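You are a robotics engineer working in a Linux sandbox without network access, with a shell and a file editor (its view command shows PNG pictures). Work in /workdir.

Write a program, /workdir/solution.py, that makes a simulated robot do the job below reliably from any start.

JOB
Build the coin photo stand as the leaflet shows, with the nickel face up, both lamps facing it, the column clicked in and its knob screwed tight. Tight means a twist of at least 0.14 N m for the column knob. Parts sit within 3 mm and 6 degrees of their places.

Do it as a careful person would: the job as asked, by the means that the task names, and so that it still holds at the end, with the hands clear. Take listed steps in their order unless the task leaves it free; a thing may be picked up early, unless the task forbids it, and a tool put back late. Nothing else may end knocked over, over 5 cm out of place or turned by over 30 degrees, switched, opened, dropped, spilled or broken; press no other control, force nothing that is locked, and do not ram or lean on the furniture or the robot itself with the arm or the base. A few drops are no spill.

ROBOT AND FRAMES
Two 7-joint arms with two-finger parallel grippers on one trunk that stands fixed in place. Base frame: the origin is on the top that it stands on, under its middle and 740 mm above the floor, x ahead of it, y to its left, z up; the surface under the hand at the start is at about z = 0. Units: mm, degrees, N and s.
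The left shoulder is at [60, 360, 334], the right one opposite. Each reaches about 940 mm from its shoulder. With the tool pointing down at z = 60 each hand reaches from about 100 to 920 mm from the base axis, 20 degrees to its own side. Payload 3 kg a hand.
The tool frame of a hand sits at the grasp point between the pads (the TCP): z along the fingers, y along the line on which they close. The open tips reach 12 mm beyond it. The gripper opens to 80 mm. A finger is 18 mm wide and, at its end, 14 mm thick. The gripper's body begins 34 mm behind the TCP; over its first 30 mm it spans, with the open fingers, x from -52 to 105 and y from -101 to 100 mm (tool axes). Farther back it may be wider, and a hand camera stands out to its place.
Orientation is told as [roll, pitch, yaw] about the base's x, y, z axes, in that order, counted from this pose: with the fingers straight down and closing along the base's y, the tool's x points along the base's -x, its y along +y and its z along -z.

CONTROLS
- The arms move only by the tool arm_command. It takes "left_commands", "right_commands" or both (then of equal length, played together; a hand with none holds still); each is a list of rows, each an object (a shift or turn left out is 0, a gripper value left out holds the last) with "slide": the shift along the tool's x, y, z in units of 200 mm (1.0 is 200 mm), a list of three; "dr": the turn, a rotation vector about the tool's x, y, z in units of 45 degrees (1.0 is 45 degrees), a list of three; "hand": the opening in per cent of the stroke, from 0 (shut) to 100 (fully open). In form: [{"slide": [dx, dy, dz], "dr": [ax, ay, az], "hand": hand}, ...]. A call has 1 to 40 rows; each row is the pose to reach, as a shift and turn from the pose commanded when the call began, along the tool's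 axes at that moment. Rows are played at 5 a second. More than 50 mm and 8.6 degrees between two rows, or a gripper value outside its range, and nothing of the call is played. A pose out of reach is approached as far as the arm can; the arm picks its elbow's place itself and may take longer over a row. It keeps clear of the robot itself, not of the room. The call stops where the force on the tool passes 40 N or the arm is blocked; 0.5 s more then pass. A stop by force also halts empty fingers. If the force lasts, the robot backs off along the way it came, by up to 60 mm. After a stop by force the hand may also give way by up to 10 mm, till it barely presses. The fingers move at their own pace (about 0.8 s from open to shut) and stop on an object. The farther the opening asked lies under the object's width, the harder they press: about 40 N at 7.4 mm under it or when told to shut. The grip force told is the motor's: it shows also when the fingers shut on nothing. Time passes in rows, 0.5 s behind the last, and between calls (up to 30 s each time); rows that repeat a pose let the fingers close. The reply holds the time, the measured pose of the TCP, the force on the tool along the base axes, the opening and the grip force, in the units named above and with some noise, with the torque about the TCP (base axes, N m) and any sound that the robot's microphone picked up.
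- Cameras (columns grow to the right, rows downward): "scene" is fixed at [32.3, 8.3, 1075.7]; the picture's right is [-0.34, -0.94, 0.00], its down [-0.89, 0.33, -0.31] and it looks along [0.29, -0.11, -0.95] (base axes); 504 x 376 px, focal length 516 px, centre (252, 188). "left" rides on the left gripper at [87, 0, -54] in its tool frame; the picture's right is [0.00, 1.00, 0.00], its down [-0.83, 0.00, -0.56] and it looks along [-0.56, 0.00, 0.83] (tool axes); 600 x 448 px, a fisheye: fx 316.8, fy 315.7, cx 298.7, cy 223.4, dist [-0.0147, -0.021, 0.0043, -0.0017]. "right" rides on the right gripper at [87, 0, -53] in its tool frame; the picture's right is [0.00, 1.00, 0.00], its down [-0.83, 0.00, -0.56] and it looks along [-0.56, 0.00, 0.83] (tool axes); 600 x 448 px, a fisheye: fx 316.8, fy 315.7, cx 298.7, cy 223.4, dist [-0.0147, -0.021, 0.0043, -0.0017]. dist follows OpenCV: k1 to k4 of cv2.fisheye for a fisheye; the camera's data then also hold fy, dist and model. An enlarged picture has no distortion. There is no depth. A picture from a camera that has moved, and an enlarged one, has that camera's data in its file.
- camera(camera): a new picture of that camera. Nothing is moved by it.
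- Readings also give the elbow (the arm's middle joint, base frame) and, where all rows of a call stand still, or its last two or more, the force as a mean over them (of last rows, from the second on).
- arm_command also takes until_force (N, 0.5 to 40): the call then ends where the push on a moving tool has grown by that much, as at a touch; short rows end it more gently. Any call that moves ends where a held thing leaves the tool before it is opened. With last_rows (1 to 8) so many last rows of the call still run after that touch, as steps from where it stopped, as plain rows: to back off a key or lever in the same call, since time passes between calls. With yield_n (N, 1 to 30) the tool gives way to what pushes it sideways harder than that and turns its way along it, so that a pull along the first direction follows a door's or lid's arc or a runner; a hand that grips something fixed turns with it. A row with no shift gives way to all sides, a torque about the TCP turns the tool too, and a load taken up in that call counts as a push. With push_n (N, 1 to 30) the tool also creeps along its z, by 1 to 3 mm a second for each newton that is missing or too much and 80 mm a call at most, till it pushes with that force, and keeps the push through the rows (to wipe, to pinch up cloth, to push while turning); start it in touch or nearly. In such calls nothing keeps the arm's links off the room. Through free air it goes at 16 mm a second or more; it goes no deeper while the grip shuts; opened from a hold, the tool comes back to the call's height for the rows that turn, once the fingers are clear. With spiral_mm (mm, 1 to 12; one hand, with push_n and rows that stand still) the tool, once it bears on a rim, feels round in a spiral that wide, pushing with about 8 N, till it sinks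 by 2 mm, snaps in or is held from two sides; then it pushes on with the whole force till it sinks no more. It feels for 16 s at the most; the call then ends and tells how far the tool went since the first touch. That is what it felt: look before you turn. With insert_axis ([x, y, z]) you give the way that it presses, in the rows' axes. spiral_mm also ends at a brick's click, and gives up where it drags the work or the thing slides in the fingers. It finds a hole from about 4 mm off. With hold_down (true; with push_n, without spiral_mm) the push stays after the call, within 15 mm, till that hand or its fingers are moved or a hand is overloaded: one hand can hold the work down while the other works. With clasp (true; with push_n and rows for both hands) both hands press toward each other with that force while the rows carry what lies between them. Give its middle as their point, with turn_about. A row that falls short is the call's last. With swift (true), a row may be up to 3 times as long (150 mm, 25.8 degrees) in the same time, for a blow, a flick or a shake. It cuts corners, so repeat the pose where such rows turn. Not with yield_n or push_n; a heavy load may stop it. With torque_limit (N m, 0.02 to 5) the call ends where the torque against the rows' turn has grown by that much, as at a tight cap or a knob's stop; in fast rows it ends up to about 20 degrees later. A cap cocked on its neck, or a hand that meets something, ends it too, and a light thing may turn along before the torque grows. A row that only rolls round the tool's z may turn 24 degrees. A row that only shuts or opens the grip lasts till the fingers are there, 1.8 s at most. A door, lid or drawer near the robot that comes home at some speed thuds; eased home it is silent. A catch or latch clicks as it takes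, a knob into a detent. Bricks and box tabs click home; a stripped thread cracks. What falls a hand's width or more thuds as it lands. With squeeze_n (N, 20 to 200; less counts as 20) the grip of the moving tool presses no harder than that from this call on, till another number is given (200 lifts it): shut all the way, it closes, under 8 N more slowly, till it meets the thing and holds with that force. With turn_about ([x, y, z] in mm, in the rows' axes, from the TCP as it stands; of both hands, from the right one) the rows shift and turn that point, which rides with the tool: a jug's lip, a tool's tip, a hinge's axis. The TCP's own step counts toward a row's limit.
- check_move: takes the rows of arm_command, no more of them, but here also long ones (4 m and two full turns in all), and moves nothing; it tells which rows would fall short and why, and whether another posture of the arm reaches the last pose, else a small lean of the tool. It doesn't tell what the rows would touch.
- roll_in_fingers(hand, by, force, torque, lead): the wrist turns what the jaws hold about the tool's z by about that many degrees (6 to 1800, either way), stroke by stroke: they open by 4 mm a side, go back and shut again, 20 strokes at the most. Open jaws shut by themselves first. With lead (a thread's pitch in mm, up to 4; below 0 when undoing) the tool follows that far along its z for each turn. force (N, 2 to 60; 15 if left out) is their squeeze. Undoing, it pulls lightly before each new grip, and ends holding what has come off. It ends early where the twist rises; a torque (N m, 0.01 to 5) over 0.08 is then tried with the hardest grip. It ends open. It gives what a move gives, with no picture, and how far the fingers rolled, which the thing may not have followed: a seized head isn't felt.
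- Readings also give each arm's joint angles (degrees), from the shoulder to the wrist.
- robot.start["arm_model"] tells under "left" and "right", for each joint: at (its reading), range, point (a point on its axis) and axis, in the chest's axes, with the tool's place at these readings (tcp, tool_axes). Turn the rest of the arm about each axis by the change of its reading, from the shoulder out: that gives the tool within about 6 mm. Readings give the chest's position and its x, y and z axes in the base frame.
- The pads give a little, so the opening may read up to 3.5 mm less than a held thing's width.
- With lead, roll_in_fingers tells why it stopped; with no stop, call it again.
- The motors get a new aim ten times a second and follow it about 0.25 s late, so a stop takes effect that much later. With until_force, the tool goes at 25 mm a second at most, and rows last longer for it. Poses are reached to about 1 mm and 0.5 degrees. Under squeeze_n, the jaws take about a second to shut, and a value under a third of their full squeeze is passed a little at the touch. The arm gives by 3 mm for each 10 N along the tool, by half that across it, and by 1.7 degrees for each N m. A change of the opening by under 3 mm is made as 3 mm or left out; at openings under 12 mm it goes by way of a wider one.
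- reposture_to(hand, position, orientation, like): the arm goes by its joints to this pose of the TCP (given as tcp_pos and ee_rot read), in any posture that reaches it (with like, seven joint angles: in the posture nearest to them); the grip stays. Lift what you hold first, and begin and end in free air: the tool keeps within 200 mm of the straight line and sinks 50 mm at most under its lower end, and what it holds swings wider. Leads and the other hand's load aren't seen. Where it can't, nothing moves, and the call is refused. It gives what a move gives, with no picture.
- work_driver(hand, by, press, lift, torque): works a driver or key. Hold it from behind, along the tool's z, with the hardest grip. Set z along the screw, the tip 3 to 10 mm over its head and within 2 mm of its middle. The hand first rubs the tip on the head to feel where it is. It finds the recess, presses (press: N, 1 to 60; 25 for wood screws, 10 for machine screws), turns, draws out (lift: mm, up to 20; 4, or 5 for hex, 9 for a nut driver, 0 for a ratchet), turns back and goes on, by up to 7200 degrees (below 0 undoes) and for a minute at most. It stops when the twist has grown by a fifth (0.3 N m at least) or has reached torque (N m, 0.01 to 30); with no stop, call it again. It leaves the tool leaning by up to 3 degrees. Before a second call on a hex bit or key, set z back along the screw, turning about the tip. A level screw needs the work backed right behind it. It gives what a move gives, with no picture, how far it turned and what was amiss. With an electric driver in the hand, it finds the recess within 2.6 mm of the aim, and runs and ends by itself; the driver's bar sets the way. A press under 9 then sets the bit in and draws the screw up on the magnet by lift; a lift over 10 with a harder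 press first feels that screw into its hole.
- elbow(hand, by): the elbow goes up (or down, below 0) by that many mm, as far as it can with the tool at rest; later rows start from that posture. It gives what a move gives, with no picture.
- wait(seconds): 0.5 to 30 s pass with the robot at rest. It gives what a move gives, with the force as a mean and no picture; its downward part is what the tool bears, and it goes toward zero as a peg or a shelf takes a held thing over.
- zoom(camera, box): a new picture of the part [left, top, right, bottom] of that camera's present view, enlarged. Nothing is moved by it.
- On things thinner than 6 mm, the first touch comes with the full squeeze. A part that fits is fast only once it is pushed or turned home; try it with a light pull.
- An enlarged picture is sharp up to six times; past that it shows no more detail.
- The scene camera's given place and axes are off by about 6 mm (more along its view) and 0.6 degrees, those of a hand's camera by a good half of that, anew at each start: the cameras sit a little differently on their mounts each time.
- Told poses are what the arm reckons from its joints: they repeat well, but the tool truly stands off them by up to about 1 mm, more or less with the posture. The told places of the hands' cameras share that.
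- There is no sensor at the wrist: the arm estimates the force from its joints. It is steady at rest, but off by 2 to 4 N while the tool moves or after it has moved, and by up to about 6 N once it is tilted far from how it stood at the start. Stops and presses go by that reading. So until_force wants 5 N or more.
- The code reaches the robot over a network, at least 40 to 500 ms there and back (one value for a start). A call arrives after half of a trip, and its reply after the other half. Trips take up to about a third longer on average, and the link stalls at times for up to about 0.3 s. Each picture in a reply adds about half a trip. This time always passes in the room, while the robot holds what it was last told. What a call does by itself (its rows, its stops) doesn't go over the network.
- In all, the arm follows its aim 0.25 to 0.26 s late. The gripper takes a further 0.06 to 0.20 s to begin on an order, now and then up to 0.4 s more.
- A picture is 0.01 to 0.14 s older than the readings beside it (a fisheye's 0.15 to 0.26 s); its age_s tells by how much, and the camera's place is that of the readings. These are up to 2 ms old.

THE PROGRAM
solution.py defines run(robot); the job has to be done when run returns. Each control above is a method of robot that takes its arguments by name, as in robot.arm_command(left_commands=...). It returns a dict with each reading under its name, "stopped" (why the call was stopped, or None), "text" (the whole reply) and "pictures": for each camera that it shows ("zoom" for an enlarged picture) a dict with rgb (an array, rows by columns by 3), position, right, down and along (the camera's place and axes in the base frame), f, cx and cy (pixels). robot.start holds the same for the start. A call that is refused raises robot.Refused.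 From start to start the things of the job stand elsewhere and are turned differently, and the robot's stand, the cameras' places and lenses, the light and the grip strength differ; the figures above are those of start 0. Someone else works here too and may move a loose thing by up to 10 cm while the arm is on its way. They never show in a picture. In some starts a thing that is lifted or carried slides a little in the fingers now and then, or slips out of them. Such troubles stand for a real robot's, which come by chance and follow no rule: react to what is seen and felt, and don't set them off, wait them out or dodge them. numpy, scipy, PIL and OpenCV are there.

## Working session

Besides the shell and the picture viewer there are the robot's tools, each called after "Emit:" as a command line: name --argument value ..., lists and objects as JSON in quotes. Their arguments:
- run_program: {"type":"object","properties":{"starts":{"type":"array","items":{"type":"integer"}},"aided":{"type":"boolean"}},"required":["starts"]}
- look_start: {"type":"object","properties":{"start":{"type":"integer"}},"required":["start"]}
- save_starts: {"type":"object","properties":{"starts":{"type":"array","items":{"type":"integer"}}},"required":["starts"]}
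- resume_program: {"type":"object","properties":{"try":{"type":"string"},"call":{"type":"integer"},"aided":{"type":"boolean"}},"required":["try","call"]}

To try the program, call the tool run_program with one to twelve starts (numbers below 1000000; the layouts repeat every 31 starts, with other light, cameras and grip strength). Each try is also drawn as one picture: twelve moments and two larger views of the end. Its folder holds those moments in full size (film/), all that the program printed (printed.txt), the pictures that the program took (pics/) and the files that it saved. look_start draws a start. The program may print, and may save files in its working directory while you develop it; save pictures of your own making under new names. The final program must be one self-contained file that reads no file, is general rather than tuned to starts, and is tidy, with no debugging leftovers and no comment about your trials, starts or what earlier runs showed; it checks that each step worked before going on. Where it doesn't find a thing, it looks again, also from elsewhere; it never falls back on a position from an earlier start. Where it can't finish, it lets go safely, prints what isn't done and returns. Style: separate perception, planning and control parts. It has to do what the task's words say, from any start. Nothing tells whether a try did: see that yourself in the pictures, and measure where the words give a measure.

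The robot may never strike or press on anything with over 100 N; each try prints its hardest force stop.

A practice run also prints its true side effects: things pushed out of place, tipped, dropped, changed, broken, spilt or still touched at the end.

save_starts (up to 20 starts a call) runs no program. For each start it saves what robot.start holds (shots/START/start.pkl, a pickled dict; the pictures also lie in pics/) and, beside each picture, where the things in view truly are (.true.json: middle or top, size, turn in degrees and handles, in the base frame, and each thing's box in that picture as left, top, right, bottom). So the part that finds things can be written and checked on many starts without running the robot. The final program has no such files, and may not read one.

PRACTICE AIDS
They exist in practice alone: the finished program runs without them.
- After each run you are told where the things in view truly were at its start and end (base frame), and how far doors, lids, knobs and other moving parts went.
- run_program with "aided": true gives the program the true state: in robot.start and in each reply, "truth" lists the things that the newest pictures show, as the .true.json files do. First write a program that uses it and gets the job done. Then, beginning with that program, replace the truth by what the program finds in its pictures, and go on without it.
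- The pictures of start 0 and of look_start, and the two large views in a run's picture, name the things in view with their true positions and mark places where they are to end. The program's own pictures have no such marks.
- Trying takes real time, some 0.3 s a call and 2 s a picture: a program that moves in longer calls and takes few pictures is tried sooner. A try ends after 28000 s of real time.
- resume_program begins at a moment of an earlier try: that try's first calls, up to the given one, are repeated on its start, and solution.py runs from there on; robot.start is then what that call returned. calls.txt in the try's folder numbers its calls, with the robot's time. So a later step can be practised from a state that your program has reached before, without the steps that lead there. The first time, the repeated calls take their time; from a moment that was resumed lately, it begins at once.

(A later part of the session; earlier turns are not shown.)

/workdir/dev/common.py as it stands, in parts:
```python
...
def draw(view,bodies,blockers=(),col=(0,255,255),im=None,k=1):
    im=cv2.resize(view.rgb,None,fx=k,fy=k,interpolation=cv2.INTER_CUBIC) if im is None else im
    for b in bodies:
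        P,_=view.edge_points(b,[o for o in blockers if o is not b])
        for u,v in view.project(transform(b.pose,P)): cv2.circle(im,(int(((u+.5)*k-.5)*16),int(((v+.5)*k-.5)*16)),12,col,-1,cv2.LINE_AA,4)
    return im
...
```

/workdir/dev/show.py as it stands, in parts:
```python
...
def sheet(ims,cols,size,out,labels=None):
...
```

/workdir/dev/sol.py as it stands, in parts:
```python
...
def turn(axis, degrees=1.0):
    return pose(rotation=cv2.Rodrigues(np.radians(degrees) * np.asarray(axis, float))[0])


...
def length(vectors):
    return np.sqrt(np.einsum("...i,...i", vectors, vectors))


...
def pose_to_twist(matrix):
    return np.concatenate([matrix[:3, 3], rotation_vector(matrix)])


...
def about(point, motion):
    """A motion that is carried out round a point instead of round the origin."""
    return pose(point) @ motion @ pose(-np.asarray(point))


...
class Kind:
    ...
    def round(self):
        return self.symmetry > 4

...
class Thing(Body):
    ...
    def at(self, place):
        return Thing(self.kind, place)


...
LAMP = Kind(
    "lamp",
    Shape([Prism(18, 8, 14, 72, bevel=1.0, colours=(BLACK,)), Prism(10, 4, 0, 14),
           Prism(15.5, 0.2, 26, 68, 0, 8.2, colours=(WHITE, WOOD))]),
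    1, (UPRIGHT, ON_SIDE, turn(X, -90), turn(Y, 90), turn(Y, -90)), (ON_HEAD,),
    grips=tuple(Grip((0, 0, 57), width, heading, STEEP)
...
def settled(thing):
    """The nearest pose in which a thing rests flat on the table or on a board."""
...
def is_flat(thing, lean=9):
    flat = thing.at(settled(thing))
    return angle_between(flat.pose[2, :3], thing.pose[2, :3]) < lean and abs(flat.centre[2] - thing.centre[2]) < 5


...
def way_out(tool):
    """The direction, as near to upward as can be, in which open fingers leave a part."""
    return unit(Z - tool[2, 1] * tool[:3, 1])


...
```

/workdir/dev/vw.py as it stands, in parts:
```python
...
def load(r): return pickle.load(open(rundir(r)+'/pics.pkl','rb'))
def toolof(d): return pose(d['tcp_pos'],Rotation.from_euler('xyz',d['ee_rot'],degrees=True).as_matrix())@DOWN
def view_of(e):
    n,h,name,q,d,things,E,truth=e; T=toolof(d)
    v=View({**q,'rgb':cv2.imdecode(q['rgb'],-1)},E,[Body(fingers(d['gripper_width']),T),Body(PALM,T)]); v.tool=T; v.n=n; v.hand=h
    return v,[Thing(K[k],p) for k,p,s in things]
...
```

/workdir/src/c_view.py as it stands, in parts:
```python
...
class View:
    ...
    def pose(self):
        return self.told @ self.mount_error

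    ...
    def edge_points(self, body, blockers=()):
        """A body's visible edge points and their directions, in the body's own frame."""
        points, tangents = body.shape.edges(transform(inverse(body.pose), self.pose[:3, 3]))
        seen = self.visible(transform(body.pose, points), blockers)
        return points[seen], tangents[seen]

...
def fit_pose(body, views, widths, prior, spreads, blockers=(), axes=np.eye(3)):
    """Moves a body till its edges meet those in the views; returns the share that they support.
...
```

View /workdir/dev/m.png

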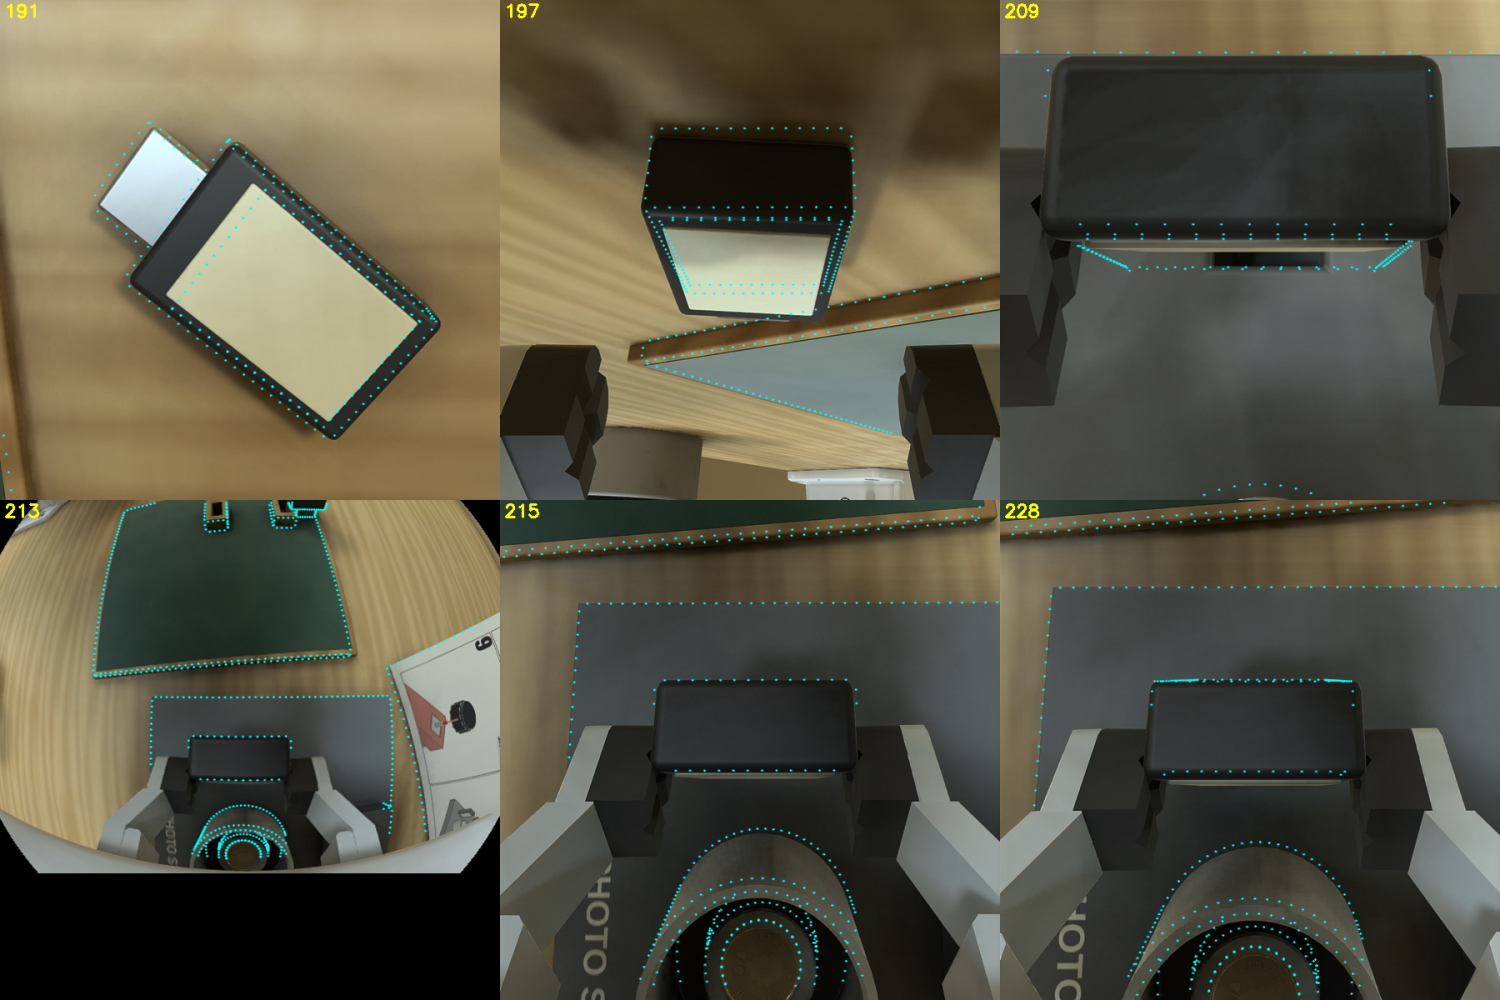

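```bash
cd /workdir/dev; export OMP_NUM_THREADS=1; cat > t7.py <<'E'
from vw import *
P={e[0]:e for e in load('021_start4')}
def get(*ns):
    V=[view_of(P[n])[0] for n in ns]; th=view_of(P[ns[0]])[1]; return V,th
V,th=get(190,191); L=min((t for t in th if t.kind is LAMP),key=lambda t:length(t.centre-(339,258,8))); B=[t.bulk for t in th if t is not L]
print(L.centre,L.pose[:3,:3])
free=L.at(L.pose); print('free',fit_pose(free,V,(1.8,1,.6),L.pose,(3,3,2,4,4,8),B),free.centre,free.pose[2,:3])
for t in (L,free):
    f=settled(t); lv=L.at(f); print(is_flat(t),lv.centre,fit_pose(lv,V,(3,1.8,1,.6),f,(20,20,.2,.05,.05,20),B),lv.centre,lv.pose[2,:3])
flat=lv
V2,th2=get(196,197); L2=min((t for t in th2 if t.kind is LAMP),key=lambda t:length(t.centre-(339,258,8))); print(L2.centre,L2.pose[2,:3])
for t in (L2,flat):
    lv=L.at(settled(t)); print(fit_pose(lv,V2,(3,1.8,1,.6),lv.pose,(20,20,.2,.05,.05,20),B),lv.centre,lv.pose[2,:3])
ims=[draw(v,[lv],[]) for v in (V[1],V2[1])]
V3,th3=get(208,209,210); T=V3[0].tool
Tg=toolof({'tcp_pos':[356.4,278.1,20.3],'ee_rot':[0,-30,-130]})
true_hold=inverse(Tg)@lv.pose; H=min((t for t in th3 if t.kind is LAMP),key=lambda t:length(t.centre-T[:3,3])); B=[t.bulk for t in th3 if t is not H]
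print('believed vs true hold',pose_to_twist(inverse(T)@H.pose@inverse(true_hold)))
for name,exp in (('believed',H.pose),('true',T@true_hold)):
  for slid,tipped in ((0, 0), (4, 0), (9, 0), (15, 0), (2, 8), (2, -8), (3, 18), (3, -18)):
    t=H.at(pose(-slid*way_out(T))@about(T[:3,3],turn(T[:3,1],tipped))@exp)
    s=fit_pose(t,V3,(2,1.2,.7,.45),t.pose,(2,1,2,.7,3,.7),B,T[:3,:3]); print(name,slid,tipped,round(s,2),pose_to_twist(inverse(T)@t.pose@inverse(true_hold)),[len(v.edge_points(t,B)[0]) for v in V3])
ims+=[draw(v,[H.at(T@true_hold)],[]) for v in V3[1:]]
sheet(ims,2,(600,600),'m.png')
E
python3 t7.py
```

```text
[339.61 257.06   8.13] [[-0.77 -0.    0.64]
 [ 0.64 -0.    0.77]
 [-0.    1.    0.  ]]
free 0.6978695725745182 [340.47 257.98   4.53] [0.04 1.   0.07]
True [339.61 257.06   8.2 ] 0.6329216173477878 [339.95 257.58   7.97] [ 0.  1. -0.]
True [340.47 257.98   8.2 ] 0.6320561423114129 [339.95 257.59   7.97] [ 0.  1. -0.]
[340.53 258.05   4.12] [0.05 1.   0.08]
0.7208104267544826 [338.37 256.42   8.13] [-0.  1.  0.]
0.720727687376992 [338.38 256.42   8.13] [-0.  1.  0.]
believed vs true hold [-0.    0.    0.    0.1   0.1   0.17]
believed 0 0 0.78 [ 0.6   0.79 -0.97  0.22  2.81  0.23] [105, 108, 107]
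believed 4 0 0.78 [-0.63  0.8   0.37  0.37  4.37  0.21] [97, 98, 98]
believed 9 0 0.73 [-5.96  0.28  4.06  0.2   4.08  0.33] [107, 109, 109]
believed 15 0 0.73 [-7.74  0.22  5.15  0.2   4.21  0.29] [109, 112, 112]
believed 2 8 0.84 [ 0.2   0.81 -0.19  0.3   7.92  0.23] [42, 42, 42]
believed 2 -8 0.37 [  2.67   0.78  -3.11   0.19 -11.96   0.28] [136, 137, 137]
believed 3 18 0.88 [ 0.43  0.53  0.73  0.24 14.73  0.2 ] [30, 30, 30]
believed 3 -18 0.32 [  1.19   1.15  -2.51   0.22 -17.5    0.21] [139, 141, 141]
true 0 0 0.78 [ 0.58  0.81 -0.96  0.11  2.77  0.06] [108, 111, 110]
true 4 0 0.78 [-0.63  0.81  0.38  0.26  4.36  0.04] [97, 98, 98]
true 9 0 0.72 [-6.    0.29  4.08  0.09  4.08  0.17] [107, 108, 107]
true 15 0 0.72 [-7.76  0.23  5.18  0.08  4.2   0.13] [110, 113, 112]
true 2 8 0.84 [ 0.21  0.82 -0.21  0.18  7.83  0.07] [42, 42, 42]
true 2 -8 0.37 [  2.67   0.9   -3.13   0.11 -12.6    0.13] [136, 137, 137]
true 3 18 0.88 [ 0.4   0.56  0.76  0.13 14.73  0.05] [30, 30, 30]
true 3 -18 0.33 [  1.08   1.18  -2.44   0.15 -17.65   0.07] [140, 141, 141]
```

View /workdir/dev/m.png

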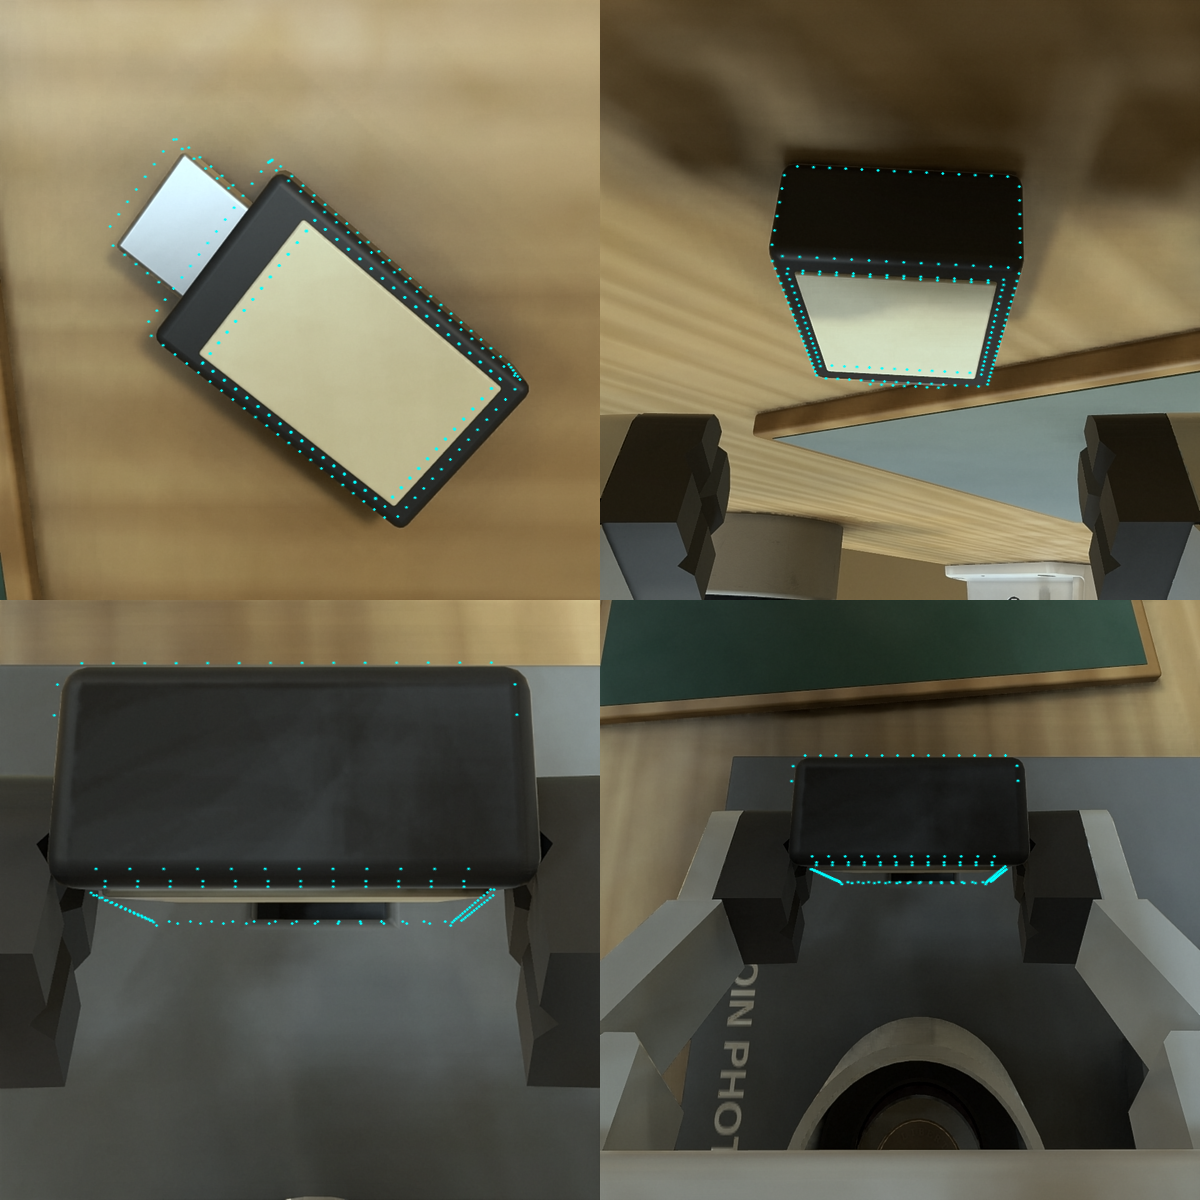

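```bash
cd /workdir && wc -l src/*.py && cat src/a_geometry.py src/b_shapes.py
```

```text
  255 src/a_geometry.py
  185 src/b_shapes.py
  206 src/c_view.py
  183 src/d_detect.py
  109 src/e_track.py
   88 src/f_kin.py
  509 src/g_plan.py
  174 src/h_control.py
  402 src/i_task.py
 2111 total
"""Builds the coin photo stand from its leaflet with two arms and their hand cameras.

The file has five parts: geometry, the shapes of the things, perception, planning and control.
Lengths are in mm, angles in degrees, poses are 4 x 4 matrices in the robot's base frame.
"""
import itertools
from contextlib import suppress
from dataclasses import dataclass
from functools import cached_property, lru_cache
from typing import NamedTuple

import cv2
import numpy as np
from numpy.linalg import inv as inverse
from scipy import ndimage
from scipy.spatial.transform import Rotation

# ======================================================================================
# Geometry
# ======================================================================================

X, Y, Z = np.eye(3)


def pose(position=(0, 0, 0), rotation=np.eye(3)):
    matrix = np.eye(4)
    matrix[:3, :3], matrix[:3, 3] = rotation, position
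    return matrix


def shift(x=0.0, y=0.0, z=0.0):
    return pose((x, y, z))


def turn(axis, degrees=1.0):
    return pose(rotation=cv2.Rodrigues(np.radians(degrees) * np.asarray(axis, float))[0])


def transform(matrix, points):
    return points @ matrix[:3, :3].T + matrix[:3, 3]


def length(vectors):
    return np.sqrt(np.einsum("...i,...i", vectors, vectors))


def unit(vectors):
    return vectors / (length(vectors)[..., None] + 1e-12)


def cross(a, b):
    return a[..., [1, 2, 0]] * b[..., [2, 0, 1]] - a[..., [2, 0, 1]] * b[..., [1, 2, 0]]


def rotation_vector(matrix):
    return Rotation.from_matrix(matrix[:3, :3]).as_rotvec(degrees=True)


def angle_between(a, b):
    return np.degrees(np.arccos(np.clip(np.sum(unit(a) * unit(b), axis=-1), -1, 1)))


def twist_to_pose(twist):
    """The motion given by a shift and a rotation vector."""
    return shift(*twist[:3]) @ turn(twist[3:])


def pose_to_twist(matrix):
    return np.concatenate([matrix[:3, 3], rotation_vector(matrix)])


def apart(first, second):
    """The largest difference between two poses, in mm or degrees."""
    return np.abs(pose_to_twist(inverse(first) @ second)).max()


def align(start, goal):
    """The smallest rotation that takes one direction into another."""
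    return turn(unit(cross(start, goal)), angle_between(start, goal))


def about(point, motion):
    """A motion that is carried out round a point instead of round the origin."""
    return pose(point) @ motion @ pose(-np.asarray(point))


class Prism(NamedTuple):
    """An upright box with half sizes a and b or, without b, a cylinder of radius a."""
    a: float
    b: float | None
    z0: float
    z1: float
    x: float = 0.0
    y: float = 0.0
    bevel: float = 0.0
    colours: tuple = ()

    def outline(self, step, inset=0.0):
        """Points round the cross-section and the tangents there."""
        if self.b is None:
            count = max(12, int(2 * np.pi * self.a / step))
            angles = np.linspace(0, 2 * np.pi, count, endpoint=False)
            radial = np.stack([np.cos(angles), np.sin(angles), 0 * angles], 1)
            return (self.a - inset) * radial + (self.x, self.y, 0), cross(Z, radial)
        points, tangents = [], []
        for out, reach, along, half in ((X, self.a, Y, self.b), (Y, self.b, X, self.a)):
            steps = spread(-half + 1, half - 1, step)[:, None] * along + (self.x, self.y, 0)
            points += [steps + side * (reach - inset) * out for side in (1, -1)]
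            tangents += [np.broadcast_to(along, steps.shape)] * 2
        return np.concatenate(points), np.concatenate(tangents)

    def corners(self, inset=0.0):
        """The corners of the cross-section; for a cylinder, points round it."""
        if self.b is None:
            return self.outline(self.a / 3, inset)[0]
        signs = np.array([(1, 1, 0), (-1, 1, 0), (-1, -1, 0), (1, -1, 0)])
        return signs * (self.a - inset, self.b - inset, 0) + (self.x, self.y, 0)

    def vertices(self):
        return np.concatenate([self.corners() + z * Z for z in (self.z0, self.z1)])

    def rims(self):
        """Points along the borders of both ends."""
        ring = np.concatenate([self.corners(), self.outline(15)[0]])
        return np.concatenate([ring + z * Z for z in (self.z0, self.z1)])

    def surface(self, step):
        """Points on the faces, about a step apart and clear of the edges."""
        ring = self.outline(step)[0]
        sides = [ring + z * Z for z in spread(self.z0, self.z1, step)]
        ends = np.array([(self.x + x, self.y + y, z) for z in (self.z0, self.z1)
                         for x in spread(-self.a, self.a, step)
                         for y in spread(-(self.b or self.a), self.b or self.a, step)])
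        return np.concatenate([*sides, ends[self.distance(ends) < 0.01]])

    def distance(self, points):
        """The signed distance of points from the prism."""
        x, y = np.abs(points[..., 0] - self.x), np.abs(points[..., 1] - self.y)
        dz = np.maximum(self.z0 - points[..., 2], points[..., 2] - self.z1)
        gaps = (np.hypot(x, y) - self.a, dz) if self.b is None else (x - self.a, y - self.b, dz)
        outside = np.sqrt(sum(np.maximum(gap, 0) ** 2 for gap in gaps))
        return outside + np.minimum(np.maximum.reduce(gaps), 0)

    def chord(self, points, eye):
        """How much of the line from each point to an eye lies inside, as a fraction."""
        x, y, z = (points - (self.x, self.y, (self.z0 + self.z1) / 2)).T
        dx, dy, dz = (eye - points + 1e-7).T
        spans = [(-z / dz, (self.z1 - self.z0) / 2 / abs(dz))]
        if self.b is None:
            square = dx * dx + dy * dy
            middle = -(x * dx + y * dy) / square
            rest = middle * middle - (x * x + y * y - self.a ** 2) / square
            spans.append((middle, np.sqrt(np.maximum(rest, 0))))
        else:
            spans += [(-x / dx, self.a / abs(dx)), (-y / dy, self.b / abs(dy))]
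        enter, leave = 0, 1
        for middle, half in spans:
            enter, leave = np.maximum(enter, middle - half), np.minimum(leave, middle + half)
        return np.maximum(leave - enter, 0)


def spread(low, high, step):
    """Evenly spaced values between two limits, about a step apart."""
    count = max(2, round((high - low) / step))
    return low + (np.arange(count) + 0.5) * (high - low) / count


class Shape:
    """A rigid shape: solid prisms less holes."""

    def __init__(self, solids, holes=(), step=2.5):
        self.solids, self.holes, self.step = solids, holes, step
        self.vertices = np.concatenate([solid.vertices() for solid in solids])
        self.low, self.high = self.vertices.min(0), self.vertices.max(0)
        self.centre = (self.low + self.high) / 2
        self.radius = length(self.vertices - self.centre).max()

    @cached_property
    def lines(self):
        lines = [line for solid in self.solids for line in self._outer_edges(solid)]
        lines += [line for hole in self.holes for line in self._inner_edges(hole)]
        return [np.concatenate(column) for column in zip(*lines)]

    @cached_property
    def skin(self):
        """Points on the faces and, for each, the index of its solid."""
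        points = [solid.surface(2 * self.step) for solid in self.solids]
        owners = np.concatenate([np.full(len(some), index) for index, some in enumerate(points)])
        points = np.concatenate(points)
        keep = np.ones(len(points), bool)
        for hole in self.holes:
            keep &= (hole.distance(points) > 0.5) | (owners > 0) & (points[:, 2] < hole.z1 - 1)
        return points[keep], owners[keep]

    def _outer_edges(self, solid):
        """For each edge of a solid: its sharp corner, the middle of its bevel, its direction."""
        inset = solid.bevel / 2
        sharp, tangents = solid.outline(self.step)
        blunt = solid.outline(self.step, inset)[0]
        lines = [(sharp + z * Z, blunt + (z + way * inset) * Z, tangents)
                 for z, way in ((solid.z0, 1), (solid.z1, -1))]
        if solid.b is not None:
            heights = spread(solid.z0 + 1, solid.z1 - 1, self.step)[:, None] * Z
            lines += [(corner + heights, inner + heights, np.broadcast_to(Z, heights.shape))
                      for corner, inner in zip(solid.corners(), solid.corners(inset))]
        return lines

    def _inner_edges(self, hole):
        """The edges of a hole: its floor and the foot of the bevel round its mouth."""
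        wall, tangents = hole.outline(self.step)
        return [(wall + hole.z0 * Z, wall + hole.z0 * Z, tangents),
                (wall + hole.z1 * Z, wall + (hole.z1 - hole.bevel) * Z, tangents)]

    def edges(self, eye):
        """The edge points that can be seen from an eye, and the edges' directions there."""
        lines = [self.lines]
        for solid in self.solids:
            to_eye = eye[:2] - (solid.x, solid.y)
            if solid.b is None and np.hypot(*to_eye) > solid.a:
                heights = spread(solid.z0 + 1, solid.z1 - 1, self.step)[:, None] * Z
                swing = np.arccos(solid.a / np.hypot(*to_eye))
                for angle in np.arctan2(to_eye[1], to_eye[0]) + (swing * np.array([1, -1])):
                    side = heights + (solid.x + solid.a * np.cos(angle),
                                      solid.y + solid.a * np.sin(angle), 0)
                    lines.append((side, side, np.broadcast_to(Z, side.shape)))
        sharp, blunt, tangents = (np.concatenate(column) for column in zip(*lines))
        seen = ~self.hides(sharp, eye)
        return blunt[seen], tangents[seen]

    def hides(self, points, eye, thickness=0.5):
        inside = sum(solid.chord(points, eye) for solid in self.solids)
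        inside = inside - sum(hole.chord(points, eye) for hole in self.holes)
        return inside * length(eye - points) > thickness

    def distance(self, points):
        """The signed distance from the shape with its holes filled."""
        return np.minimum.reduce([solid.distance(points) for solid in self.solids])


@dataclass(eq=False)
class Body:
    """A shape at a place."""
    shape: Shape
    pose: np.ndarray

    @property
    def centre(self):
        return transform(self.pose, self.shape.centre)

    def distance(self, points):
        return self.shape.distance(transform(inverse(self.pose), points))

    def hides(self, points, eye, thickness=0.5):
        back = inverse(self.pose)
        return self.shape.hides(transform(back, points), transform(back, eye), thickness)


# ======================================================================================
# The things of the job
# ======================================================================================

WOOD, FELT, BLACK, GREY, WHITE, RED, PLUM, BLUE = range(8)
DOWN = turn(Y, 180)


class Grip(NamedTuple):
    """A way to hold a part: from above, at a point of it, closing across a width."""
    point: tuple
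    width: float
    heading: float = 0.0
    tilts: tuple = (0, 15, -15, 30, -30)
    cost: float = 0.0


@dataclass(eq=False)
class Kind:
    """A kind of thing: its shape, how it can rest and, for a part, how it is fitted."""
    name: str
    shape: Shape
    symmetry: int = 1           # in how many headings it is the same
    rests: tuple = (np.eye(4),)
    rare_rests: tuple = ()      # those that it takes only after a fall
    reversible: bool = False    # whether it is the same upside down
    grips: tuple = ()
    seats: tuple = ()           # its places in the frame of the stand's base
    entry: int = 0              # the way from the first touch down to the seat
    thread: float = 0.0         # the part of that way which it has to be screwed
    push: float = 20.0          # the most force that it is pushed home with
    squeeze: float = 40.0
    bulk: Shape | None = None   # what to keep clear of, where that is more than the shape

    @property
    def round(self):
        return self.symmetry > 4

    @cached_property
    def paint(self):
        """Points on the faces that don't mirror, with how well each colour suits them."""
        suits = np.zeros((len(self.shape.solids), BLUE + 1))
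        for row, solid in zip(suits, self.shape.solids):
            row[list(solid.colours)] = 0.6
            row[list(solid.colours[:1])] = 1
        points, owners = self.shape.skin
        painted = suits[owners].any(1)
        for index, solid in enumerate(self.shape.solids):
            painted &= (owners >= index) | (solid.distance(points) > 0.5)
        return (points[painted], suits[owners[painted]]) if painted.any() else None

    @cached_property
    def twins(self):
        """The turns about its axis after which it is the same."""
        return [turn(Z, 360 * step / self.symmetry) for step in range(self.symmetry)]


class Thing(Body):
    """A thing of the job at its place."""

    def __init__(self, kind, place):
        super().__init__(kind.shape, place)
        self.kind, self.seat = kind, None
        self.views = []         # those that show it at this place

    @property
    def bulk(self):
        return Body(self.kind.bulk or self.shape, self.pose)

    def at(self, place):
        return Thing(self.kind, place)


ROUND = 24
UPRIGHT, ON_SIDE, ON_HEAD = np.eye(4), turn(X, 90), turn(X, 180)
STEEP = (0, *(side * tilt for tilt in (15, 30, 45, 60, 75, 90) for side in (1, -1)))

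BASE = Kind("base", Shape(
    [Prism(100, 85, 0, 24, bevel=0.8, colours=(GREY, BLACK)),
     Prism(22, 22, 24, 40, 0, 55, 0.8, (GREY, BLACK))],
    [Prism(10.3, 10.3, 6, 40, 0, 55, 1.2), Prism(24.5, None, 18, 24, 0, -22, 1.0),
     Prism(4.3, 10.3, 10, 24, 66, -22, 1.0), Prism(4.3, 10.3, 10, 24, -66, -22, 1.0)], step=4))

STAGE = Kind(
    "coin stage",
    Shape([Prism(24, None, 0, 20, bevel=1.0, colours=(BLACK, GREY)),
           Prism(15.4, None, 16, 16.1, colours=(PLUM,))],
          [Prism(15.5, None, 16, 20, bevel=1.2)]),
    ROUND, (UPRIGHT,), (ON_SIDE, ON_HEAD), grips=(Grip((0, 0, 20), 48, tilts=STEEP),),
    seats=(shift(0, -22, 18),), entry=6)

CAPSULE = Kind(
    "nickel capsule",
    Shape([Prism(15, None, 0, 10, bevel=0.3, colours=(WHITE, WOOD))],
          [Prism(10.5, None, 9.6, 10)], step=2),
    ROUND, (UPRIGHT,), (ON_SIDE,), grips=(Grip((0, 0, 16.6), 30, tilts=STEEP),),
    seats=(shift(0, -22, 34),), entry=4, squeeze=25)

TUBE = Kind(
    "diffuser tube",
    Shape([Prism(28, None, 0, 40, colours=(WHITE, WOOD, GREY))], [Prism(24.8, None, 0, 40, bevel=1)]),
    ROUND, (UPRIGHT,), (ON_SIDE,), True, (Grip((0, 0, 30), 56, tilts=STEEP),),
    seats=(shift(0, -22, 24),), entry=14, squeeze=20)

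LAMP = Kind(
    "lamp",
    Shape([Prism(18, 8, 14, 72, bevel=1.0, colours=(BLACK,)), Prism(10, 4, 0, 14),
           Prism(15.5, 0.2, 26, 68, 0, 8.2, colours=(WHITE, WOOD))]),
    1, (UPRIGHT, ON_SIDE, turn(X, -90), turn(Y, 90), turn(Y, -90)), (ON_HEAD,),
    grips=tuple(Grip((0, 0, 57), width, heading, STEEP)
                for width, heading in ((16, 0), (16, 180), (36, 90), (36, 270))),
    seats=(shift(66, -22, 10) @ turn(Z, 90), shift(-66, -22, 10) @ turn(Z, -90)), entry=14, push=30,
    squeeze=60)

COLUMN = Kind(
    "column", Shape([Prism(10, 10, 0, 130, bevel=0.6), Prism(2.9, None, 130, 143)]),
    4, (UPRIGHT,), (ON_SIDE,), grips=(Grip((0, 0, 116), 20, tilts=STEEP),),
    seats=(shift(0, 55, 6),), entry=34, push=30, squeeze=70)

SPACER = Kind(
    "spacer",
    Shape([Prism(16, 16, 0, 75, colours=(BLUE, BLACK))], [Prism(10.5, 10.5, 0, 75, bevel=1.2)]),
    4, (UPRIGHT, ON_SIDE), (), True, (Grip((0, 0, 77), 32), Grip((0, 0, 61), 32, tilts=STEEP)),
    seats=(shift(0, 55, 40),), entry=96)

ARM = Kind(
    "camera arm",
    Shape([Prism(22, 60, 0, 20, colours=(RED, PLUM))],
          [Prism(10.5, 10.5, 0, 20, 0, 40, 1.0), Prism(16.8, None, 0, 20, 0, -37, 1.0)]),
    1, (UPRIGHT,), (turn(Y, 90),), True,
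    tuple(Grip((0, y, 15), 44, heading, cost=cost)
          for y, cost in ((22, 0), (38, 1), (4, 1)) for heading in (90, 270)),
    seats=(shift(0, 15, 115),), entry=21)

KNOB = Kind(
    "knob",
    Shape([Prism(16.9, None, 0, 15.5, colours=(BLACK,)), Prism(16, None, 15.5, 18, colours=(BLACK,))],
          step=2),
    ROUND, (UPRIGHT,), (ON_SIDE,), grips=(Grip((0, 0, 15), 34, tilts=STEEP),),
    seats=(shift(0, 55, 135),), entry=14, thread=7)

CAMERA = Kind(
    "macro camera",
    Shape([Prism(16, None, 0, 45, bevel=0.6, colours=(BLACK,)),
           Prism(20, None, 45, 53, colours=(BLACK,)), Prism(20.1, None, 53, 67),
           Prism(20, None, 67, 78, colours=(BLACK,)), Prism(17, None, 78, 81, colours=(BLACK, GREY))]),
    ROUND, (UPRIGHT, turn(X, 85)), (ON_HEAD,), grips=(Grip((0, 0, 64), 40, tilts=STEEP),),
    seats=(shift(0, -22, 89),), entry=46)

STEPS = (STAGE, CAPSULE, TUBE, LAMP, LAMP, COLUMN, SPACER, ARM, KNOB, CAMERA)
FASTENED = (COLUMN, KNOB)       # these have to be clicked in or screwed down

BOARD_TOP = 8.0
COLUMN_HOLDER = shift(-65, 70, BOARD_TOP)


def board(name, a, b, holders, holes=()):
    """A parts board: felt with a wooden rim, and holders on it."""
    return Kind(name, Shape([Prism(a - 4, b - 4, 0, BOARD_TOP, colours=(FELT,)), *holders], holes, 5),
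                bulk=Shape([Prism(a, b, 0, BOARD_TOP), *holders]))


STAGE_BOARD = board("stage parts board", 105, 110,
                    [Prism(16.5, 10.5, BOARD_TOP, 22.5, -50, y, colours=(WOOD,)) for y in (5, 70)])
CAMERA_BOARD = board("camera parts board", 110, 120, [Prism(17, 17, BOARD_TOP, 28, -65, 70, colours=(WOOD,))],
                     [Prism(10.8, 10.8, BOARD_TOP, 28, -65, 70)])
LEAFLET = Kind("leaflet", Shape([Prism(210, 0.5, 0, 297, colours=(WHITE, GREY))], step=8),
               rests=(turn(X, -27),), bulk=Shape([Prism(214, 88, 0, 301, 0, 84)]))
SURROUNDINGS = Kind("surroundings", Shape([Prism(100, None, 0, 20)], step=20))
NEAREST_WALL = -585.0

ROBOT_FEET = Body(Shape([Prism(50, 45, 0, 1100), *(prism for y in (360, -360) for prism in (
    Prism(80, 98, 0, 150, -20, y), Prism(96, None, 0, 150, 60, y), Prism(80, None, 0, 400, 60, y)))]), np.eye(4))
PAD = np.array([(x, 0, z) for x in spread(-9, 9, 1) for z in spread(-8, 12, 1)])
PALM = Shape([Prism(20, 12.6, -60, -34, 0, y) for y in spread(-101, 101, 25)])
WRIST = Shape([Prism(30, 101, -100, -60), Prism(18, 18, -84, -43, 94), Prism(30, 18, -100, -64, 56),
               Prism(46, None, -160, -100), Prism(30, 92, -145, -100)])


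def fingers(opening):
    return Shape([prism for side in (1, -1) for prism in (
        Prism(9, 7, -8, 12, 0, side * (opening / 2 + 7)),
        Prism(11, 14.5, -34, -8, 0, side * (opening / 2 + 14.5)))])
```

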